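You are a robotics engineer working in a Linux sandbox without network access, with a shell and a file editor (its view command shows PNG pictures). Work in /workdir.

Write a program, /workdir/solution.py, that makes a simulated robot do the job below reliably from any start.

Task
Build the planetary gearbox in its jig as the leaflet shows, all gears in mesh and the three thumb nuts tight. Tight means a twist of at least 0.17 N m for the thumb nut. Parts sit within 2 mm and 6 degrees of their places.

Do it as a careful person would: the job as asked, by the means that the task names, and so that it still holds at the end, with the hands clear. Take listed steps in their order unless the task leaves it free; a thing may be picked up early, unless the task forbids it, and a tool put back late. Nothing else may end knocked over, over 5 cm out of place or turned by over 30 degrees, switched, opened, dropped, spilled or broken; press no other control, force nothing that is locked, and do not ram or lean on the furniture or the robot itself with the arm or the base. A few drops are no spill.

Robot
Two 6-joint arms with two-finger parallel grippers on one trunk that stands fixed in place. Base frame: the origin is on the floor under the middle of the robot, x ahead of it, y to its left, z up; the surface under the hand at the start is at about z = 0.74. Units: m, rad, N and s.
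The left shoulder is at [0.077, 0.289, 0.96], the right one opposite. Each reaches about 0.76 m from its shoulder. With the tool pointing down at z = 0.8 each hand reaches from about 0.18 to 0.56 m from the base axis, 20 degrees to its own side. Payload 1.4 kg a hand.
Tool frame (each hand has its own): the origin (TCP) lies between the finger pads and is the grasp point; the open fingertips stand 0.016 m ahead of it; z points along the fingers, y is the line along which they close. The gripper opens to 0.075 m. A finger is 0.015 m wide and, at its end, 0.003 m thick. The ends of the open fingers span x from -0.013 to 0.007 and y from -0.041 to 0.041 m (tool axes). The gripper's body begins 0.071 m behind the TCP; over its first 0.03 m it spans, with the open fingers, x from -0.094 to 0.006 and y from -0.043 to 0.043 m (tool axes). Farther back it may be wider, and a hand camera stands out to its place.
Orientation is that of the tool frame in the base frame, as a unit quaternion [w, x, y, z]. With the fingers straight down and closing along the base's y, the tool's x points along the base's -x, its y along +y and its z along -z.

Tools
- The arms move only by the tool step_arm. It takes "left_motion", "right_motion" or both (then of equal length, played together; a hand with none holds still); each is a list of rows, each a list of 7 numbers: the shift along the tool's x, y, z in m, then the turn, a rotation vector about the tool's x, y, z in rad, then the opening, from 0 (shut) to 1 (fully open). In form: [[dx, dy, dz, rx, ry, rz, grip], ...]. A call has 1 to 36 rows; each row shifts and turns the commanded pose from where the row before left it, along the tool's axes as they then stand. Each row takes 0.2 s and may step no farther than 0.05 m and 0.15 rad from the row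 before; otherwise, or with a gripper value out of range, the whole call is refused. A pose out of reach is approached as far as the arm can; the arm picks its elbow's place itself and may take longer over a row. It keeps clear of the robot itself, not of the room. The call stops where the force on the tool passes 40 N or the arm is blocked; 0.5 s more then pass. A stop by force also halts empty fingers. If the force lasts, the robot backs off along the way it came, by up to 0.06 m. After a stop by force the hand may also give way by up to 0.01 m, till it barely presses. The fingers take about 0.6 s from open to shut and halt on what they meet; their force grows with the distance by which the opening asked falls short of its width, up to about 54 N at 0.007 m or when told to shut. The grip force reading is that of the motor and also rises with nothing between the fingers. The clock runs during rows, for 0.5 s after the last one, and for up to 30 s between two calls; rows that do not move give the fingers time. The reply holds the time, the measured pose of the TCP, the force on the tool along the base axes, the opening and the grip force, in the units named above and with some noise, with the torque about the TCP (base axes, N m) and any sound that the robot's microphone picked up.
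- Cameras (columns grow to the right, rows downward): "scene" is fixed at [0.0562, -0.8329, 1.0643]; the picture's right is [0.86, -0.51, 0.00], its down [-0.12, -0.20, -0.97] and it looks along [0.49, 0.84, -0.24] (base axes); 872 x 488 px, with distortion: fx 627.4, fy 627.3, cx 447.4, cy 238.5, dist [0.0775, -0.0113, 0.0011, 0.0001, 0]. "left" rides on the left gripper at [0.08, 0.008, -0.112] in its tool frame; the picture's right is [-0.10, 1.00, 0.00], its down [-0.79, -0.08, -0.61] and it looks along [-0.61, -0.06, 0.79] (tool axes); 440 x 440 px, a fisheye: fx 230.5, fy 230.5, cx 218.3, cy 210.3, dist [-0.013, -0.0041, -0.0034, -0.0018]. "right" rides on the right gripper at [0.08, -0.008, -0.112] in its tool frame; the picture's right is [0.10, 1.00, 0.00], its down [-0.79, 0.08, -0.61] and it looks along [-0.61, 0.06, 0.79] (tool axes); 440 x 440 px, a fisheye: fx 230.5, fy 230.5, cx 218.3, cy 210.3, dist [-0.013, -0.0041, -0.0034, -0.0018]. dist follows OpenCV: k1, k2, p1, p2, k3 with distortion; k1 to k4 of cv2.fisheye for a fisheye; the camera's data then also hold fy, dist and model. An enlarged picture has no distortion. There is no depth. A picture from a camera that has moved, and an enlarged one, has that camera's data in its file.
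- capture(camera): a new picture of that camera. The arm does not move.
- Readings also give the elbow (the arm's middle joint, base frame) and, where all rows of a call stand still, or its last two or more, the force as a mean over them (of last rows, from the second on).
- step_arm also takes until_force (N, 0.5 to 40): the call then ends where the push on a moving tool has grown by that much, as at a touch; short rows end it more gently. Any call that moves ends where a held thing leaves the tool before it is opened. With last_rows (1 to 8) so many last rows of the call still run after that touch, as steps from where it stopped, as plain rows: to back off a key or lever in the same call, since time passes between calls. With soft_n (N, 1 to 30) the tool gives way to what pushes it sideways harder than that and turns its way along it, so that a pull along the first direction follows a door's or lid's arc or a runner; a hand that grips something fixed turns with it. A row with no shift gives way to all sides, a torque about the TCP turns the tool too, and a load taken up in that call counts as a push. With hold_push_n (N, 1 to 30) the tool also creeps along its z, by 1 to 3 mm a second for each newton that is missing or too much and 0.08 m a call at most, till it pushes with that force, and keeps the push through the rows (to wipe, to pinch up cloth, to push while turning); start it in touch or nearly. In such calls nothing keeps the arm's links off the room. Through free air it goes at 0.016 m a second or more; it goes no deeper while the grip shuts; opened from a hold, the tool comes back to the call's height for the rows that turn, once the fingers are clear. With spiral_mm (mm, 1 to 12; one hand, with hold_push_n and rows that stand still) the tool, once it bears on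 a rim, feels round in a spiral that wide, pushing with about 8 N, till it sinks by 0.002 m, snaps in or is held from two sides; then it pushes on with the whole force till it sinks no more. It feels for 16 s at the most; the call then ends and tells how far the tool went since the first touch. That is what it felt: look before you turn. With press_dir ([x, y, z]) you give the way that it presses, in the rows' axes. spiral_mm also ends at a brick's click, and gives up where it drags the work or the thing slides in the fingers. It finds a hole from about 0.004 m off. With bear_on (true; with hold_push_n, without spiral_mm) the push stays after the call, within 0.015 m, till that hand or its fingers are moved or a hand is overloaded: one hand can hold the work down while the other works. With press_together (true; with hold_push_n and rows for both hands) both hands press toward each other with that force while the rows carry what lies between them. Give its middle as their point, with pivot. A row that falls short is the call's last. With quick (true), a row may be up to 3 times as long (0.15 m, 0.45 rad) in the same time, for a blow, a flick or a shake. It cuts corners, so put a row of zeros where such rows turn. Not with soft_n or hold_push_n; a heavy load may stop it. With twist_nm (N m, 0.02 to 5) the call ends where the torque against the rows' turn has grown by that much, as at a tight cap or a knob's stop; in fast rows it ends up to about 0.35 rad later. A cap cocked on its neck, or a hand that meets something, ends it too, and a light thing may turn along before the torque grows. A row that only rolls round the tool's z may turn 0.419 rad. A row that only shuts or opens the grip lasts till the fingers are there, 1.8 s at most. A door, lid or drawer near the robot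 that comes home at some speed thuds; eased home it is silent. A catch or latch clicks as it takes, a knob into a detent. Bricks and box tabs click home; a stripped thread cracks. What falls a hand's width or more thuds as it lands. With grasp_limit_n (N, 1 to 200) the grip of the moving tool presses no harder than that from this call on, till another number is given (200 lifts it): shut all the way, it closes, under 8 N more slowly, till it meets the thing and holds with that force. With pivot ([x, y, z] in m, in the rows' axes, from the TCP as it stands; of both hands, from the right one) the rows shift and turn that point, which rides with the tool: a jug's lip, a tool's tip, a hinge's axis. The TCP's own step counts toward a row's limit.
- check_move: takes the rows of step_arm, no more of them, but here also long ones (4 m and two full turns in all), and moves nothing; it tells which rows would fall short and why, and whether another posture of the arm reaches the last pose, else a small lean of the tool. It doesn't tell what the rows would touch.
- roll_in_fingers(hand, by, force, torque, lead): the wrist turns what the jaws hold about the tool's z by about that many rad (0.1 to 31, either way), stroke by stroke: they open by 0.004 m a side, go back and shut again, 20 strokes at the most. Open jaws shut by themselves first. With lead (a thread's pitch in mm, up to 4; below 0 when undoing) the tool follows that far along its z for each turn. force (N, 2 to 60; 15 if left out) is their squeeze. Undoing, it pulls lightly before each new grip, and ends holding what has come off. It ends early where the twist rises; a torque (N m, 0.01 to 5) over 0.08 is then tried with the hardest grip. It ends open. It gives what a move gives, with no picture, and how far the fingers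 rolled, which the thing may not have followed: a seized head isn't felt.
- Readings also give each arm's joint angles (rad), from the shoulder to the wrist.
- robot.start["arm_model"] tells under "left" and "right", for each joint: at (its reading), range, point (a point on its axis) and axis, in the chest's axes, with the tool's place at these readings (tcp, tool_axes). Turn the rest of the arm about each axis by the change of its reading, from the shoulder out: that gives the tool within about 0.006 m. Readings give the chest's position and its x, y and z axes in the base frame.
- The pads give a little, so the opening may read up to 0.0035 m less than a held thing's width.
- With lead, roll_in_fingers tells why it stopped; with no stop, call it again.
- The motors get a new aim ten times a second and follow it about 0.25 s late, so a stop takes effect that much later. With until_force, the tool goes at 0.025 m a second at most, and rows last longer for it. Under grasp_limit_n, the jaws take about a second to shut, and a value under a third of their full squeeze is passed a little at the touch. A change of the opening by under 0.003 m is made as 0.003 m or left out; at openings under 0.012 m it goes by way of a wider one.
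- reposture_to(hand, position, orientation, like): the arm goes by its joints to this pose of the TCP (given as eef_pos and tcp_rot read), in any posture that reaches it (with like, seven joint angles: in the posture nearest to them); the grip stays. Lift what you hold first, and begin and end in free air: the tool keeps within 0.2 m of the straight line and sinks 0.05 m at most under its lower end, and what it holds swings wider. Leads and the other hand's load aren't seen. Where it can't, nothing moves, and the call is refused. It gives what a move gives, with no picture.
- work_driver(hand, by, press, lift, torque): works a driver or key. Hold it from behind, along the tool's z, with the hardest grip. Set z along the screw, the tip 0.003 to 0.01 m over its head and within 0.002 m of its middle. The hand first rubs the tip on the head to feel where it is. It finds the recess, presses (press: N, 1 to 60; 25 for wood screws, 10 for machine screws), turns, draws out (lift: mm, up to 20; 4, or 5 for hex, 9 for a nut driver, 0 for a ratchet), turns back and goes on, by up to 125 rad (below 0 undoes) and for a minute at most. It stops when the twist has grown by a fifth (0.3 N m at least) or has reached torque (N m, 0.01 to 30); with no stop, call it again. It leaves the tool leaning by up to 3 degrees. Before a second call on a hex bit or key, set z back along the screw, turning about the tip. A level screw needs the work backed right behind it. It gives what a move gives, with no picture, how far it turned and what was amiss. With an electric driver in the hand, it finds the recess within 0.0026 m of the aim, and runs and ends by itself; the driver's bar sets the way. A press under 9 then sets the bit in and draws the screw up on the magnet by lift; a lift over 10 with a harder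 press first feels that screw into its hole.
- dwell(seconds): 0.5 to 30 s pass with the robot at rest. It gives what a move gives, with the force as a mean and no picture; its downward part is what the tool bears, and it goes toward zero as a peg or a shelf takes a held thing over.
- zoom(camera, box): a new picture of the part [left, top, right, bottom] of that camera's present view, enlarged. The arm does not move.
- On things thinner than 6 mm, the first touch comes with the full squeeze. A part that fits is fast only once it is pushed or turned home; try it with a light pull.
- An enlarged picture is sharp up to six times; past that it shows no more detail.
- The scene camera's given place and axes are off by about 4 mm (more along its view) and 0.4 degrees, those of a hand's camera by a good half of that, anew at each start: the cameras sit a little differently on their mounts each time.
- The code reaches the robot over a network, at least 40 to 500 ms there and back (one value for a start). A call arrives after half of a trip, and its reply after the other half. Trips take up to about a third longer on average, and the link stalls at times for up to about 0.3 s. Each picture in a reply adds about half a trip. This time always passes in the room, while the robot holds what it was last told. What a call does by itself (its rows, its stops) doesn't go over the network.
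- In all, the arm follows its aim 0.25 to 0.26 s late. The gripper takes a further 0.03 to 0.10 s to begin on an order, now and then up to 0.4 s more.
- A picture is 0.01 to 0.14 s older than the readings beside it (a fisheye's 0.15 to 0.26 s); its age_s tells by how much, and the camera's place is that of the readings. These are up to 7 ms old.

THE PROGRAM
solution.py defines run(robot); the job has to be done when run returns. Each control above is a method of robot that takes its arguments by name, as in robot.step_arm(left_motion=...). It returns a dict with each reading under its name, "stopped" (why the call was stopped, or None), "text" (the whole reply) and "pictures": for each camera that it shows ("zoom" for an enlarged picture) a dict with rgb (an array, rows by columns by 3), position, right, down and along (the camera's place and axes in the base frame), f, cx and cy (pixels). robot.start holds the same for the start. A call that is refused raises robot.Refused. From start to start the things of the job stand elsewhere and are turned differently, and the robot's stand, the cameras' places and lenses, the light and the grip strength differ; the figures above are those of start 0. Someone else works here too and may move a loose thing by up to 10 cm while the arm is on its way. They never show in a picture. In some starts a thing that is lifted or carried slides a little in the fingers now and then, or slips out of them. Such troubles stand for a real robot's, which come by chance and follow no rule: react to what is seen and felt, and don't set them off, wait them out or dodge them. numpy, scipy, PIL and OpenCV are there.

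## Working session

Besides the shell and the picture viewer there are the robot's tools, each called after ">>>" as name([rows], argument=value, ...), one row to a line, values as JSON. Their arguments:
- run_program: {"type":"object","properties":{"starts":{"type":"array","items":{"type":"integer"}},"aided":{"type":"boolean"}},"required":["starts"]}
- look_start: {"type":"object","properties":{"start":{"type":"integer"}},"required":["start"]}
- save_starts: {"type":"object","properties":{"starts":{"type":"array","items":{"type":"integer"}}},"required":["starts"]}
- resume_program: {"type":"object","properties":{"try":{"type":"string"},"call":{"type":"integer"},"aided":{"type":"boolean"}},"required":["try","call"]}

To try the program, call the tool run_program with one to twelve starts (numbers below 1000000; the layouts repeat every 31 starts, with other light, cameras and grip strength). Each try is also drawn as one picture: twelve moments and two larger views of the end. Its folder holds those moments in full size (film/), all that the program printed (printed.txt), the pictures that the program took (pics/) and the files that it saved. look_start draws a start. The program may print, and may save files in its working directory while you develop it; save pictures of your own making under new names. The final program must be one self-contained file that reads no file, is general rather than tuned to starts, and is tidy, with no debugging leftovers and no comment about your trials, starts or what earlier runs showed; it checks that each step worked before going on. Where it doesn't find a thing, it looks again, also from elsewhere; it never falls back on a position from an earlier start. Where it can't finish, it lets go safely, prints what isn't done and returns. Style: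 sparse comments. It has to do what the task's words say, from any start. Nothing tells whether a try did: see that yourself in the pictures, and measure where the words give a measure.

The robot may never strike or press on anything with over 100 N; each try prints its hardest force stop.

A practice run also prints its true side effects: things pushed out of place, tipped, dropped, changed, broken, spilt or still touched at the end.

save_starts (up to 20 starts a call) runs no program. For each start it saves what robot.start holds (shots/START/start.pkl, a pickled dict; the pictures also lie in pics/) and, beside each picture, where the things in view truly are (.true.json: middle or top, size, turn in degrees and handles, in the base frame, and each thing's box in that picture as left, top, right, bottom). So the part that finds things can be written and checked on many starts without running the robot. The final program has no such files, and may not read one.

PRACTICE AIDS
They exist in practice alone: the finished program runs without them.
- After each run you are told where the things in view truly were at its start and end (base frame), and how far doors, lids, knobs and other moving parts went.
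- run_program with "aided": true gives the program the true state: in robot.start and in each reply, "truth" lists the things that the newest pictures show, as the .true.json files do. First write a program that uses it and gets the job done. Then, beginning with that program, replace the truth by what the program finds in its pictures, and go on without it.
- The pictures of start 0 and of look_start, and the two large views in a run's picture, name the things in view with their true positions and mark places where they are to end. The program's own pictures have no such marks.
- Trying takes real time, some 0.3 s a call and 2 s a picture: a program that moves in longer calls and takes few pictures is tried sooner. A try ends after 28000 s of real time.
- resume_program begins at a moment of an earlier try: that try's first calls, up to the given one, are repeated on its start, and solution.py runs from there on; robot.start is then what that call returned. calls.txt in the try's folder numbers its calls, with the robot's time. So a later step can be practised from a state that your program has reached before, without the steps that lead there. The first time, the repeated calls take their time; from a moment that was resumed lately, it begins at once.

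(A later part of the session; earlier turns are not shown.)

```bash
cd /workdir; cat src/k_nuts.py src/e_arm.py
```

```text
# ---------------------------------------------------------------- the thumb nuts

NUT_SEAT, NUT_WIDTH, NUT_OPEN = 44.6 * MM, 23.4 * MM, 37 * MM
THREAD = 1 * MM / (2 * np.pi)
TWIST_STOP = 0.22      # N m: ends a fast stroke
TIGHT = 0.33           # N m as read, of which up to 0.1 is the joints' friction


def nut_hold(pitch):
    """The tool's pose in a nut's axes with the pads on its knob."""
    R = pointing(0, pitch)
    touch = pad_points() @ R.T
    lift = 4.2 * MM - touch[:, 2].min()
    return pose(R, (-touch[touch[:, 2] + lift < NUT.top, 0].mean(), 0, lift))


class Stroke:
    """A hand's way round a nut. The arm's errors change with its posture, so the nut's place is kept for several headings."""

    def __init__(self, arm, hold, first, last, place):
        self.arm, self.hold, self.first, self.last, self.middle = arm, hold, first, last, (first + last) / 2
        self.marks, self.places = np.linspace(last, first, 4), np.tile(place, (4, 1))

    @property
    def heading(self):
        return self.middle + wrap(yaw_of(self.arm.goal @ inv(self.hold)) - self.middle)

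    def axis(self, heading):
        return np.transpose([np.interp(heading, self.marks, values) for values in self.places.T])

    def tool(self, heading):
        return pose(about(EZ, heading), self.axis(heading)) @ self.hold

    def sweep(self, to, offset, **options):
        at = self.heading
        self.arm.follow(lambda s: self.arm.joints_for(offset(self.tool(at + (to - at) * s))), turn=0.145, **options)

    def turn(self, to, **options):
        """Turns the gripped nut, and keeps up the hand's push."""
        kept = inv(self.tool(self.heading)) @ self.arm.goal
        self.sweep(to, lambda T: T @ kept, ease=False, **options)

    def go_to(self, heading, height=0.0):
        """Turns the open hand, and waits for the arm to be still enough for a picture."""
        self.sweep(heading, lambda T: raised(T, height), wait=False)
        self.arm.pause(4)

    def tighten(self):
        """Turns the gripped nut in small steps until it is tight; False if it turns freely or the room runs out."""
        arm, twists = self.arm, []
        while len(twists) < 24 and self.heading > self.last + 2.5 * DEG:
            self.turn(self.heading - 2.5 * DEG)
            twists.append((arm.torque + np.cross(arm.pose[:3, 3] - self.axis(self.heading), arm.force))[2])
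            if min(twists[-2:]) > TIGHT - 0.04 and np.mean(twists[-2:]) > TIGHT and len(twists) > 1:
                return True
            if len(twists) > 5 and np.mean(twists[-3:]) < 0.11:
                break
        return False

    def let_go(self):
        self.arm.grip(NUT_OPEN, wait=False)
        self.arm.line(raised(self.arm.goal, 0.03), 0.012)


class Fitter(Builder):
    def __init__(self, robot):
        super().__init__(robot)
        self.due, self.strokes = [], 0

    def best_stroke(self, nut):
        """The arm and grasp that turn a nut farthest at a time."""
        relief, options = self.relief(nut), []
        seated = pose(p=apply(self.jig, np.r_[nut.T[:2, 3], NUT_SEAT]))
        for arm, pitch in itertools.product(self.arms, np.arange(7, 57, 7) * DEG):
            headings = np.arctan2(*(seated[:3, 3] - arm.shoulder)[1::-1]) + np.arange(-104, 105, 4) * DEG
            Ts = seated @ spin(headings) @ nut_hold(pitch)
            ok = (arm.slack(Ts) > 0.12) & (arm.slack(raised(Ts, 0.04)) > 0.04) & ~arm.stretched(Ts)
            ok &= [self.leaves_room(arm, T) for T in Ts]
            ok[ok] = relief.hand_clearance(Ts[ok], NUT_OPEN + 4 * MM) > 1 * MM
            for low, high in np.flatnonzero(np.diff(np.r_[0, ok, 0])).reshape(-1, 2):
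                first, last = headings[high - 1], headings[low]
                options.append((first - last - 1.5 * pitch + 0.2 * (arm is self.busy), arm, nut_hold(pitch), first, last))
        if not options:
            raise Trouble('a thumb nut is out of reach')
        return Stroke(*max(options, key=lambda o: o[0])[1:], (self.jig @ nut.T)[:3, 3])

    def gauge(self, arm, nut):
        """Sees how high a nut stands on its stud."""
        side = self.observe(arm)
        views = [arm.look(apply(self.jig, nut.middle), 0.022)] + [side] * bool(side)
        covers = [self.hidden(view, arm, [nut], base=True) for view in views]
        starts = [raised(self.jig @ nut.T, h * MM) @ spin(a * DEG) for h in (0.7, -0.7) for a in (0, 9, 17)]
        best = max((fit(views, nut.mesh, T, leeway(0.4, 1, 10, 1.5), (9, 5, 3), covers) for T in starts), key=lambda f: f.score)
        if best.score > 0.35:
            nut.T[2, 3] = np.clip((inv(self.jig) @ best.T)[2, 3], NUT_SEAT - 0.5 * MM, STUD_TOP - 3 * MM)
        return best.score > 0.35

    def grip_nut(self, stroke, nut, heading):
        """Closes the fingers on a nut on its stud, and tells how high it stands over its seat."""
        arm = stroke.arm
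        for _ in range(2):
            seen = self.gauge(arm, nut)
            if seen and norm((self.jig @ nut.T)[:3, 3] - stroke.axis(heading)) < 3 * MM:
                break
            arm.pause(2)
        if not (seen or self.locate(arm)):
            stroke.let_go()
            raise Trouble('the gearbox does not show in its jig')
        stroke.places += (self.jig @ nut.T)[:3, 3] - stroke.axis(heading)
        T, height = stroke.tool(heading), nut.T[2, 3] - NUT_SEAT
        arm.line(T, 0.008, ease=False, until_force=15)
        arm.settle(T, 0.8 * MM, 1.2 * MM)
        if norm(between(T, arm.pose)[:3]) < 3.5 * MM:
            arm.grip(0, SQUEEZE)
        if abs(arm.width - NUT_WIDTH) > 3 * MM:
            stroke.let_go()
            if height > 4.5 * MM and not seen:
                self.due = []
                self.lose(nut, stroke.axis(heading))
            raise Trouble('a thumb nut cannot be gripped')
        return height

    def screw(self, nut):
        """Runs a nut down stroke by stroke and tightens it."""
        stroke, down = self.best_stroke(nut), nut.T[2, 3] < NUT_SEAT + 1 * MM
        arm, start = stroke.arm, min(stroke.first, stroke.middle + 30 * DEG) if down else stroke.first
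        arm.opening = NUT_OPEN
        self.travel(arm, raised(stroke.tool(start), 0.018))
        for k in () if down else (2, 1, 0, 3):
            stroke.go_to(stroke.marks[k], 0.018)
            self.locate(arm)
            stroke.places[k] = (self.jig @ nut.T)[:3, 3]
        while self.strokes < 130:
            self.strokes += 1
            height = self.grip_nut(stroke, nut, start)
            if down and height < 2 * MM and stroke.tighten():
                return stroke.let_go()
            arm.press((4 if height > 5 * MM else 1.5) * MM)
            stroke.turn(stroke.last, twist_nm=TWIST_STOP)
            nut.T[2, 3] -= 0.8 * THREAD * (start - stroke.heading)
            down = bool(arm.stopped) and height < 2.5 * MM
            start = min(stroke.first, max(stroke.heading, stroke.middle) + 30 * DEG) if down else stroke.first
            arm.grip(NUT_OPEN, wait=False)
            arm.line(stroke.tool(stroke.heading), ease=False, wait=False)
            stroke.go_to(start)
        stroke.let_go()
        raise Defeat('a thumb nut does not get tight')

    def attempt(self, step, limit):
        """A nut's step is done once the nut is tight; after the last one, the others are tried again."""
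        if not self.due:
            if not super().attempt(step, limit):
                return False
            nuts = [p for p in self.built if p.kind is NUT] if step.kind is NUT else []
            self.due = nuts[::-1] if len(nuts) == KIT[NUT] else nuts[-1:]
        while self.due:
            self.screw(self.due[0])
            self.due.pop(0)
        return True


# ---------------------------------------------------------------- the job

def stand_back(fitter):
    """Puts down whatever is held and takes both hands away."""
    for arm in sorted(fitter.arms, key=lambda arm: arm is not fitter.busy):
        for _ in range(3):
            try:
                if arm.load:
                    fitter.set_down(arm)
                fitter.park(arm, arm.home)
            except Trouble as trouble:
                print('While standing back: %s.' % trouble)


def run(robot):
    fitter, left = Fitter(robot), list(STEPS)
    try:
        for arm in fitter.arms:
            if not any(fitter.learn_arm(arm) for _ in range(3)):
                raise Defeat('the %s camera does not show the jig and the fingers well enough' % arm.name)
        fitter.survey(KIT)
        while left:
            fitter.put_in(left[0])
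            left.pop(0)
        print('The gearbox is built and its thumb nuts are tight.')
    except (Trouble, Defeat) as trouble:
        print('Stopped: %s. Not done: %s.' % (trouble, ', '.join(step.kind.name for step in left)))
    stand_back(fitter)


# ---------------------------------------------------------------- arms

UPPER_ARM, FOREARM, ELBOW_BEND, WRIST = 0.264, 0.2523, 0.2403, 0.0739
HAND = np.array([0.044, 0, 0.1663])
LOWEST = np.array([-2.583, -1.536, 0.38, -1.536, 0.035, -2.059])
HIGHEST = np.array([3.019, 2.059, 2.85, 1.536, 3.107, 2.059])
# Expected size of an arm's errors: joint zeros, the place and turn of its foot, the turn of its camera.
ERRORS = np.r_[np.array([1.5, 1.5, 1.5, 3, 3, 3]) * DEG, leeway(2.5, 0.5, 0.1), np.full(3, 0.3 * DEG)]


class Arm:
    """Poses are true ones in the base frame; 'read' and 'aim' are in the terms of the motors."""

    def __init__(self, robot, name):
        self.robot, self.name, self.side = robot, name, 1 if name == 'right' else -1
        self.shoulder = np.array(robot.start['chest position']) + (0.06, -0.3 * self.side, 0)
        self.home = pose(pointing(0, 0), (0.27, -0.44 * self.side, 1.0))
        self.errors, self.sightings, self.shots = np.zeros(len(ERRORS)), [], []
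        self.take(robot.start)
        self.aim, self.opening, self.pending = self.read, self.width, []
        self.lens = robot.start['pictures'][name]
        self.given_mount = self.seat = inv(self.read) @ camera_pose(self.lens)
        self.load, self.in_hand = None, None

    def take(self, reply):
        w, x, y, z = reply[self.name + '_tcp_rot']
        self.read = pose(Rotation.from_quat([x, y, z, w]).as_matrix(), reply[self.name + '_eef_pos'])
        self.joints = np.delete(reply[self.name + '_joint angles'], 2)
        self.width = reply[self.name + '_width']
        self.force, self.torque = (np.array(reply[self.name + key]) for key in ('_wrist_force', '_ft_torque'))
        self.stopped = reply['stopped']

    def forward(self, q):
        q = np.moveaxis(q, -1, 0)
        lower, pitch = q[1] + q[2] - ELBOW_BEND, q[1] + q[2] + q[3]
        out = 0.02 + UPPER_ARM * np.sin(q[1]) + FOREARM * np.sin(lower) + WRIST * np.sin(pitch)
        up = UPPER_ARM * np.cos(q[1]) + FOREARM * np.cos(lower) + WRIST * np.cos(pitch)
        wrist = np.concatenate([polar(out, self.side * q[0]), up[..., None]], -1)
        R = (about(EZ, self.side * q[0]) @ about(EY, pitch) @ about(EX, self.side * (q[4] - np.pi / 2))
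             @ about(EZ, self.side * q[5]))
        return pose(R, self.shoulder + wrist + R @ HAND)

    def inverse(self, T, straightest=0.0):
        wrist = T[..., :3, 3] - T[..., :3, :3] @ HAND - self.shoulder
        heading = np.arctan2(wrist[..., 1], wrist[..., 0])
        M = about(EZ, -heading) @ T[..., :3, :3]
        pitch = np.arctan2(M[..., 0, 2], M[..., 2, 2]) % (2 * np.pi)
        out, up = norm(wrist[..., :2]) - 0.02 - WRIST * np.sin(pitch), wrist[..., 2] - WRIST * np.cos(pitch)
        fold = np.arccos(np.clip((out ** 2 + up ** 2 - UPPER_ARM ** 2 - FOREARM ** 2) / (2 * UPPER_ARM * FOREARM), -1, 1))
        fold = np.maximum(fold, straightest - ELBOW_BEND)
        lean = np.arctan2(out, up) - np.arctan2(FOREARM * np.sin(fold), UPPER_ARM + FOREARM * np.cos(fold))
        return np.stack([self.side * heading, lean, fold + ELBOW_BEND, pitch - lean - fold - ELBOW_BEND,
                         np.pi / 2 - self.side * np.arcsin(np.clip(M[..., 1, 2], -1, 1)),
                         self.side * np.arctan2(M[..., 1, 0], M[..., 1, 1])], -1)

    def foot(self, errors):
        return moved(pose(p=self.shoulder), errors[6:12]) @ pose(p=-self.shoulder)

    def true_pose(self, q, errors=None):
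        errors = self.errors if errors is None else errors
        return self.foot(errors) @ self.forward(q + errors[:6])

    def joints_for(self, T):
        q = self.inverse(inv(self.foot(self.errors)) @ T, LOWEST[2] + self.errors[2])
        return np.clip(q - self.errors[:6], LOWEST, HIGHEST)

    def slack(self, T):
        """How far the joints stay from their limits at these poses; zero is out of reach."""
        q = self.joints_for(T)
        return np.minimum(q - LOWEST, HIGHEST - q).min(-1)

    def stretched(self, T):
        """Whether the elbow is so straight just over these poses that the arm strays from its aim."""
        return self.joints_for(raised(T, 0.025))[..., 2] < 46 * DEG

    @property
    def pose(self):
        return self.true_pose(self.joints) @ inv(self.forward(self.joints)) @ self.read

    @property
    def mount(self):
        return pose(rot(self.errors[12:])) @ self.seat

    # motion

    def play(self, aims, wait=True, **options):
        """Sends rows that lead through these poses; without wait they are kept for the next call."""
        for aim in aims:
            self.pending.append((self.aim, aim, self.opening))
            self.aim = aim
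        while wait and self.pending:
            starts, ends, openings = map(np.array, zip(*self.pending[:36]))
            del self.pending[:36]
            steps = inv(starts) @ ends
            rows = np.c_[steps[:, :3, 3], rotvec(steps[:, :3, :3]), np.clip(openings / SPAN, 0, 1)]
            try:
                self.take(self.robot.step_arm(**{self.name + '_motion': rows.tolist()}, **options))
            except self.robot.Refused as refusal:
                self.aim, self.pending = starts[0], []
                raise Trouble('a move was refused: %s' % refusal)
            if self.stopped:
                way = np.concatenate([moved(starts, between(starts, ends) * s) for s in np.linspace(0, 1, 11)])
                self.aim, self.pending = way[np.argmin(norm(between(way, self.read) / leeway(10, 5, 5)))], []
                self.resync(norm(between(self.aim, self.read) / leeway(3, 2, 2)) > 1)

    def pause(self, rows):
        self.play([self.aim] * rows)

    def resync(self, share):
        """Takes the command to be nearer to the reading, so that the next move makes up for the difference."""
        self.aim = moved(self.aim, between(self.aim, self.read) * share)

    def follow(self, path, pace=0.03, turn=0.13, ease=True, wait=True, **options):
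        """Runs along the joint angles given as a function of 0..1, at so many m and rad a row."""
        dense = self.forward(path(np.linspace(0, 1, 41)))
        steps = between(dense[:-1], dense[1:])
        lead = between(dense[0], self.aim)
        need = max(norm(steps[:, :3]).max() * 40 / pace, norm(steps[:, 3:]).max() * 40 / turn)
        need += max(norm(lead[:3]) / pace, norm(lead[3:]) / turn)
        speed = np.r_[0.5, np.ones(int(need)), 0.5, [0.15, 0] * wait] if ease else np.ones(int(need) + 1)
        s = np.cumsum(speed) / speed.sum()
        self.play(moved(self.forward(path(s)), np.outer(1 - s, lead)), wait, **options)

    @property
    def goal(self):
        return self.true_pose(self.inverse(self.aim))

    def line(self, T, pace=0.02, **options):
        start = self.goal
        self.follow(lambda s: self.joints_for(moved(start, np.outer(s, between(start, T)))), pace, **options)

    def swing(self, T, **options):
        start, end = self.inverse(self.aim), self.joints_for(T)
        self.follow(lambda s: start + np.outer(s, end - start), 0.045, **options)

    def press(self, depth):
        self.line(shift(*pressing(self.goal) * depth) @ self.goal, ease=False, wait=False)

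    def orbit(self, centre, angle, **options):
        """Turns the tool about the upright through a point."""
        start = shift(*-centre) @ self.goal
        self.follow(lambda s: self.joints_for(shift(*centre) @ spin(angle * s) @ start), **options)

    def settle(self, T, within, rise, tries=3):
        """Corrects for the soft joints until the tool is at T."""
        for _ in range(tries):
            off = between(T, self.pose)
            if norm(off[:2]) < within and abs(off[2]) < rise and norm(off[3:]) < 1 * DEG:
                return
            self.resync(0.6)
            self.line(T, ease=False)

    def approach(self, T):
        """Comes down by stages to just over T, so that the joints' friction acts as it will on the way on."""
        for height in (5 * MM, 2.5 * MM):
            self.line(raised(T, height), 0.004, ease=False)
            self.resync(0.6)
        self.line(raised(T, 1.5 * MM), ease=False)
        self.settle(raised(T, 1.5 * MM), 0.5 * MM, 1.2 * MM)

    def lower(self, T, push=7):
        """Goes down to T unless something is in the way, and tells how far above it the tool ends."""
        deeper = 0.0
        for _ in range(3):
            self.line(raised(T, -deeper), 0.005, ease=False, until_force=push)
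            height = self.pose[2, 3] - T[2, 3]
            if self.stopped or height < 1 * MM or self.force[2] > push:
                break
            deeper += min(height, 3 * MM)
        return height

    def grip(self, opening, squeeze=None, wait=True):
        self.opening = opening
        self.play([self.aim], wait, **({'grasp_limit_n': squeeze} if squeeze else {}))

    # pictures

    def look(self, point, radius):
        X = apply(inv(self.pose @ self.mount), np.asarray(point))
        angle = np.arctan2(norm(X[:2]), X[2])
        spot = (self.lens['cx'], self.lens['cy']) + unit(X[:2]) * self.lens['f'] * angle
        size = np.array(self.lens['rgb'].shape[1::-1])
        half = int(np.clip(self.lens['f'] * np.arctan(radius / norm(X)), size[0] / 12, size[0] * 0.36))
        spot = np.clip(np.round(spot), half, size - half)
        picture = self.robot.zoom(camera=self.name, box=[int(v) for v in (*(spot - half), *(spot + half))])['pictures']['zoom']
        tool = self.pose @ inv(self.read) @ self.read_at(picture)
        view = View(picture['rgb'], picture['f'], picture['cx'], picture['cy'], tool @ self.mount)
        view.tool = tool
        view.hand = self.outline(view, tool)
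        return view

    def read_at(self, picture):
        """The tool's reading at a picture: its camera's place, less what that is always off from the readings."""
        read = camera_pose(picture) @ inv(self.given_mount)
        self.shots.append(np.c_[read[:3, :3], np.eye(3), (read - self.read)[:3, 3]])
        rows = np.vstack(self.shots)
        return shift(*-rows[-3:, :6] @ np.linalg.lstsq(rows[:, :6], rows[:, 6], rcond=0.01)[0]) @ read

    def outline(self, view, T):
        """The depth of this hand in a view, drawn a little large."""
        hand = view.cover([(mesh, T) for mesh in (Mesh(finger_solids(self.width)), PALM, CAMERA_POD)])
        return cv2.erode(depth_of(hand), np.ones((7, 7)))

    def find_fingers(self, view):
        """Corrects the camera's place on the hand by the picture of the fingers."""
        fingers, free = Mesh(finger_solids(self.width)), leeway(3, 0.05, 0.05)
        cover = depth_of(view.cover([(PALM, view.tool)]))
        starts = slides(view, fingers, view.tool, edge_maps(view, 2), 30, 2, cover)
        best = max((fit([view], fingers, T, free, (12, 8, 5, 3), [cover]) for _, T in starts), key=lambda f: f.score)
        if best.score > 0.4:
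            self.seat = pose(p=-(inv(view.tool) @ best.T)[:3, 3]) @ self.seat
        return best.score > 0.4


def pressing(T):
    """The way to aim for a push straight down: a leaning tool gives way outward."""
    return -EZ - 0.9 * T[:3, 2] * (1, 1, 0)


def camera_pose(picture):
    axes = np.array([picture['right'], picture['down'], picture['along']]).T
    return pose(Rotation.from_matrix(axes).as_matrix(), picture['position'])


def calibrate(arms, jig):
    """Finds the arms' errors and the jig's place from all sightings of the jig."""
    n = len(ERRORS)

    def jig_at(x):
        return pose(about(EZ, x[-1]), (x[-3], x[-2], PLATE))

    def misses(x):
        rows = [x[:-3] / np.tile(ERRORS, len(arms))]
        for k, arm in enumerate(arms):
            if arm.sightings:
                errors = x[k * n:k * n + n]
                joints, seen = map(np.array, zip(*arm.sightings))
                found = arm.true_pose(joints, errors) @ pose(rot(errors[12:])) @ arm.seat @ seen
                miss = between(found, jig_at(x)) / leeway(0.7, 0.2, 0.2)
                rows.append((miss / (1 + (miss ** 2).mean(1, keepdims=True) / 9) ** 0.25).ravel())
        return np.concatenate(rows)

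    x = np.concatenate([arm.errors for arm in arms] + [jig[:2, 3], [yaw_of(jig)]])
    for _ in range(8):
        now = misses(x)
        slopes = np.array([(misses(x + d) - now) / 1e-6 for d in np.eye(len(x)) * 1e-6]).T
        step = np.linalg.lstsq(slopes, -now, rcond=None)[0]
        x += step
        if np.abs(step).max() < 2e-4:
            break
    for k, arm in enumerate(arms):
        arm.errors = x[k * n:k * n + n]
    return jig_at(x)
```

```bash
cd /workdir; cat src/f_space.py src/h_scout.py; cat dev/ed.py dev/build.sh
```

```text
# ---------------------------------------------------------------- free space and grasps

def hand_points():
    """Points on the shut hand, which way each moves as it opens, and which belong to the fingertips."""
    fingers = Mesh(finger_solids(0.02))
    tips, rest = fingers.surface(2.2 * MM), fingers.surface(7 * MM)
    tips, rest = tips[tips[:, 2] > -6 * MM], rest[rest[:, 2] <= -6 * MM]
    body = np.vstack([PALM.surface(16 * MM), CAMERA_POD.surface(13 * MM)])
    sway = np.r_[np.sign(tips[:, 1]), np.sign(rest[:, 1]), np.zeros(len(body))][:, None] * EY / 2
    zone = np.repeat([0, 1, 2], [len(tips), len(rest), len(body)])
    return (np.vstack([tips, rest, body]) - sway * 0.02).astype(np.float32), sway.astype(np.float32), zone


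HAND_POINTS, HAND_SWAY, HAND_ZONE = hand_points()


def disc(radius):
    return cv2.getStructuringElement(cv2.MORPH_ELLIPSE, (2 * radius + 1,) * 2)


class Relief:
    """The height of everything on the table, in cells of 1 mm, grown for the tips, the fingers and the hand."""
    CORNER = np.array([0.0, -0.8], np.float32)

    def __init__(self, ground, clouds):
        self.heights = ground.copy()
        for points in clouds:
            np.maximum.at(self.heights, self.cells(points), points[:, 2].astype(np.float32))
        near = cv2.dilate(self.heights, disc(2))
        middle = cv2.dilate(near, disc(2))
        self.layers = np.stack([near + 0.7 * MM, middle + 2 * MM, cv2.dilate(middle, np.ones((13, 13))) + 6 * MM])

    @classmethod
    def cells(cls, points):
        index = ((points[..., :2] - cls.CORNER) / MM + 0.5).astype(int)
        return index[..., 0].clip(0, 999), index[..., 1].clip(0, 1599)

    def clearance(self, Ts, points, zones):
        """For each pose: how high the lowest of the points is above what lies under it."""
        found = []
        for chunk in np.array_split(Ts.astype(np.float32), len(Ts) // 150 + 1):
            P = points @ chunk[:, :3, :3].swapaxes(1, 2) + chunk[:, None, :3, 3]
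            found.append((P[..., 2] - self.layers[(zones, *self.cells(P))]).min(1))
        return np.concatenate(found)

    def hand_clearance(self, Ts, widths):
        widths, room = np.broadcast_to(widths, len(Ts)), np.zeros(len(Ts))
        for width in np.unique(widths):
            room[widths == width] = self.clearance(Ts[widths == width], HAND_POINTS + HAND_SWAY * np.float32(width), HAND_ZONE)
        return room


def pad_points():
    x, z = np.meshgrid(np.arange(-20, 6.6, 0.5), np.arange(0, 16.1, 0.5))
    on = (x >= np.interp(z, [f[0] for f in FINGER], [f[1] for f in FINGER])) & (np.hypot(x - 1.6, z - 16) < 14)
    return np.c_[x[on], 0 * x[on], z[on]] * MM


class Grasps:
    """All ways to hold a kind of part, short of its symmetries: the tool's poses in its axes, widths and costs."""

    def __init__(self, kind):
        pad, found = pad_points(), []
        corner = kind.cloud.min(0) - 4 * MM
        filled = np.zeros(((kind.cloud.max(0) - corner) / MM).astype(int) + 6, bool)
        filled[tuple(np.round((kind.cloud - corner) / MM).astype(int).T)] = True
        farthest = 91 if kind.flips else 175
        for grip, pitch in itertools.product(kind.grips, np.arange(-farthest, farthest + 1, 7) * DEG):
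            R, tall = pointing(grip.angle - 90 * DEG, pitch), grip.high - grip.low
            touch = pad @ R.T
            depths = {min(depth * MM, tall - 2 * MM) for depth in (12, 8, 5.5, 4)}
            depths = depths if tall > 7 * MM else {tall - 1.2 * MM, tall, tall + 2.5 * MM}
            if abs(pitch) < 65 * DEG:
                lifts = [grip.high - depth - touch[:, 2].min() for depth in depths]
            elif abs(pitch) > 115 * DEG:
                lifts = [grip.low + depth - touch[:, 2].max() for depth in depths]
            else:
                lifts = [(grip.low + grip.high) / 2 - touch[:, 2].mean()]
            for lift in lifts:
                on = (touch[:, 2] + lift < grip.high) & (touch[:, 2] + lift > grip.low)
                area = on.sum() / 4
                if area > 15:
                    T = pose(R, np.r_[grip.at - touch[on, :2].mean(0), lift])
                    P = np.vstack([apply(T, HAND_POINTS + HAND_SWAY * (grip.width + gap * MM)) for gap in (3.5, 10)])
                    index = np.round((P - corner) / MM).astype(int)
                    if not filled[tuple(index[((index >= 0) & (index < filled.shape)).all(1)].T)].any():
                        found.append((T, grip.width, grip.cost + 60 / area))
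        self.T, self.width, self.cost = map(np.array, zip(*found))
        alone = Relief(np.full((1000, 1600), -1, np.float32), [kind.cloud + 0.5 * EX])
        self.lifts_off = alone.hand_clearance(shift(0.5) @ self.T, self.width + 8 * MM) > 0


def grasps_of(kind):
    kind.grasps = kind.grasps or Grasps(kind)
    return kind.grasps


def posture_cost(arm, Ts):
    """What speaks against working at these poses; inf where the arm cannot."""
    slack = np.minimum(arm.slack(Ts), arm.slack(raised(Ts, 0.06)))
    lean = np.arccos(np.clip(-Ts[..., 2, 2], -1, 1))
    return np.where(slack > 0.08, 0.25 / np.maximum(slack, 0.08) + (lean / (40 * DEG)) ** 2, np.inf)


# ---------------------------------------------------------------- searching the table

DOWN = np.diag([1.0, -1, -1])
SEARCH_ORDER = (RING, SPIDER, OUTPUT_CARRIER, CRANK, INPUT_SUN, MIDDLE_SUN, PLANET, BEARING, MIDDLE_CARRIER, NUT)
DRAB = (MIDDLE_CARRIER, NUT)


def convincing(kind, found, expected):
    if expected:
        return found.score > 0.32 and found.colour > 0.08 and found.merit > 0.46
    if kind is NUT:
        return found.count > 60 and found.score > (0.38 if found.contrasts[-1] > 0.35 else 0.5)
    if found.score > 0.3 and found.colour > 0.5 and found.count > 60 and kind not in DRAB:
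        return True
    return found.score > 0.4 and found.colour > 0.1 and found.merit > 0.6


class Scout(Bench):
    def lacking(self, kind):
        return KIT[kind] - sum(p.kind is kind for p in self.loose + self.built + [a.load for a in self.arms if a.load])

    def rested(self, kind, T, view):
        """Slides a part along the line of sight toward the board or the table, if it seems to lie on them."""
        sight = apply(T, kind.mesh.middle) - view.T[:3, 3]
        way = np.linspace(-0.025, 0.025, 41)[:, None] * sight
        points = apply(T, kind.cloud[::7]) + way[:, None]
        u, v, _ = np.moveaxis(apply(inv(self.jig), points), -1, 0)
        inland = np.minimum(BOARD_SIZE[0] - np.abs(u), BOARD_SIZE[1] - np.abs(v)) - 2 * MM
        gaps = np.minimum(points[..., 2] - TABLE, np.maximum(points[..., 2] - BOARD, -inland)).min(1)
        if gaps[0] < 0 or gaps[-1] > 0 or norm((T - self.jig)[:2, 3]) < 0.06 or kind in (MIDDLE_CARRIER, SPIDER):
            return T
        return shift(*way[np.argmin(np.abs(gaps))] / (1 + (0.2 / sight[2]) ** 2)) @ T

    def identify(self, arm, view, kind, middle, reach, starts=(), sought=None):
        """The fit of such a part about there, other than the known ones, or None if nothing is enough like it."""
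        known = [(p.middle, 0.012) for p in self.loose if p.kind is kind and p is not sought]
        known += [(apply(self.jig, p.middle), 0.022 if kind is NUT else 0.012) for p in self.built if p.kind is kind]
        cover = self.hidden(view, arm, base=True)
        for found in match(view, kind, guesses(view, kind, middle, reach) + list(starts), cover):
            if all(norm(apply(found.T, kind.mesh.middle) - other) > apart for other, apart in known):
                expected = any(alike(kind, found.T, T, 0.01, 14 * DEG) for T in starts)
                found.T = self.rested(kind, found.T, view)
                low = apply(found.T, kind.mesh.points)[:, 2].min()
                return found if convincing(kind, found, expected) and TABLE - 0.012 < low < PLATE + 0.07 else None

    def scan(self, middle, unlike, keen):
        """Looks at a patch of the table and takes a closer look at whatever has the colour of a missing part."""
        arm, view = self.view_of(middle, 0.33, 0.145, unlike)
        top = view.turned(DOWN, middle, MM, 165)
        distance = top.T[2, 3] - middle[2]
        jig = top.cover([(BASE, self.jig)] + [(p.mesh, self.jig @ p.T) for p in self.built])
        levels = np.maximum(top.T[2, 3] - depth_of(jig) + 0.006, middle[2])
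        spots = top.on_level(np.dstack(np.meshgrid(np.arange(top.w), np.arange(top.h))), levels[..., None])
        u, v, _ = np.moveaxis(apply(inv(self.jig), spots), -1, 0)
        heap = np.maximum(colour_map(top, 'teal', distance), colour_map(top, 'yellow', distance)) > 0.3
        heap = cv2.morphologyEx((heap & (top.hand > distance) & (np.abs(v) > 0.36)).astype(np.uint8), cv2.MORPH_OPEN, disc(20))
        self.clutter.append(spots[heap > 0][::3] + (0, 0, 0.07))
        free = (top.hand > distance) & (u > TABLE_EDGE) & (u < 0.165) & (np.abs(v) < 0.52) & (cv2.dilate(heap, disc(40)) == 0)

        def apart_from(cover, rim):
            return cv2.dilate((cover > 0).astype(np.uint8), disc(rim)) == 0

        free &= apart_from(top.cover([(p.mesh, p.T) for p in self.loose]), 5)
        fixture = top.cover([(STANDS, self.jig)]) + jig * ((levels < PLATE + 0.004) | (not keen))
        for kind in SEARCH_ORDER:
            if self.lacking(kind) < 1:
                continue
            colour, size = colour_map(top, kind.colour, distance), kind.mesh.radius
            if kind is NUT:
                colour = cv2.morphologyEx(cv2.morphologyEx(colour, cv2.MORPH_CLOSE, disc(5)), cv2.MORPH_OPEN, disc(7))
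            alike_in_jig = top.cover([(p.mesh, self.jig @ p.T) for p in self.built if p.kind.colour == kind.colour])
            colour = colour * apart_from(alike_in_jig + fixture * (kind in DRAB), 3)
            least = {NUT: 0.25 if keen else 0.6, PLANET: 0.08, BEARING: 0.08}.get(kind, 0.25)
            for _ in range(8):
                colour *= free
                amount = cv2.blur(colour, (15, 15)) * (colour > 0)
                if self.lacking(kind) < 1 or amount.max() < least:
                    break
                seed = spot = spots[np.unravel_index(amount.argmax(), amount.shape)]
                for _ in range(6):
                    weights = colour * (norm(spots - spot) < size * 1.1)
                    spot = np.tensordot(weights, spots, 2) / weights.sum()
                colour[(norm(spots - seed) < 0.011) | (norm(spots - spot) < size)] = 0
                found = self.identify(arm, arm.look(spot, size * 1.3 + 0.012), kind, spot, size * 0.6 + 0.005)
                if found:
                    self.loose.append(Part(kind, found.T))
                    free &= apart_from(top.draw(kind.mesh, found.T), 5)
        return view

    def survey(self, kinds, near=None):
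        """Searches until no part of these kinds is missing: first near a point, then all over, then from other sides."""
        def tiles(columns):
            return [apply(self.jig, np.array([u, v, BOARD + 0.006 - PLATE]))
                    for k, v in enumerate(columns) for u in (-0.11, 0.08)[::(-1) ** k]]

        first, second = tiles((-0.33, -0.11, 0.11, 0.33)), tiles((-0.42, -0.21, 0, 0.21, 0.42))
        if near is not None:
            near = np.r_[near[:2], BOARD + 0.006]
            first, second = ([near] + sorted(group, key=lambda p: norm(p - near)) for group in (first, second))
        seen = []
        for k, middle in enumerate(first + second + first + second):
            if all(self.lacking(kind) < 1 for kind in kinds):
                return
            try:
                unlike = [view for at, view in seen if norm(at - middle) < 0.01]
                seen.append((middle, self.scan(middle, unlike, k >= len(first) or (k == 0 and near is not None))))
            except Trouble:
                continue
def ed(path,*pairs):
    path='/workdir/'+path; s=open(path).read()
    for a,b in zip(pairs[::2],pairs[1::2]):
        assert s.count(a)==1,(path,s.count(a),a[:70])
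        s=s.replace(a,b)
    open(path,'w').write(s)
#!/bin/bash
cd /workdir; cat $(LC_ALL=C ls src/*.py) "$@" > solution.py; python dev/lint.py
```

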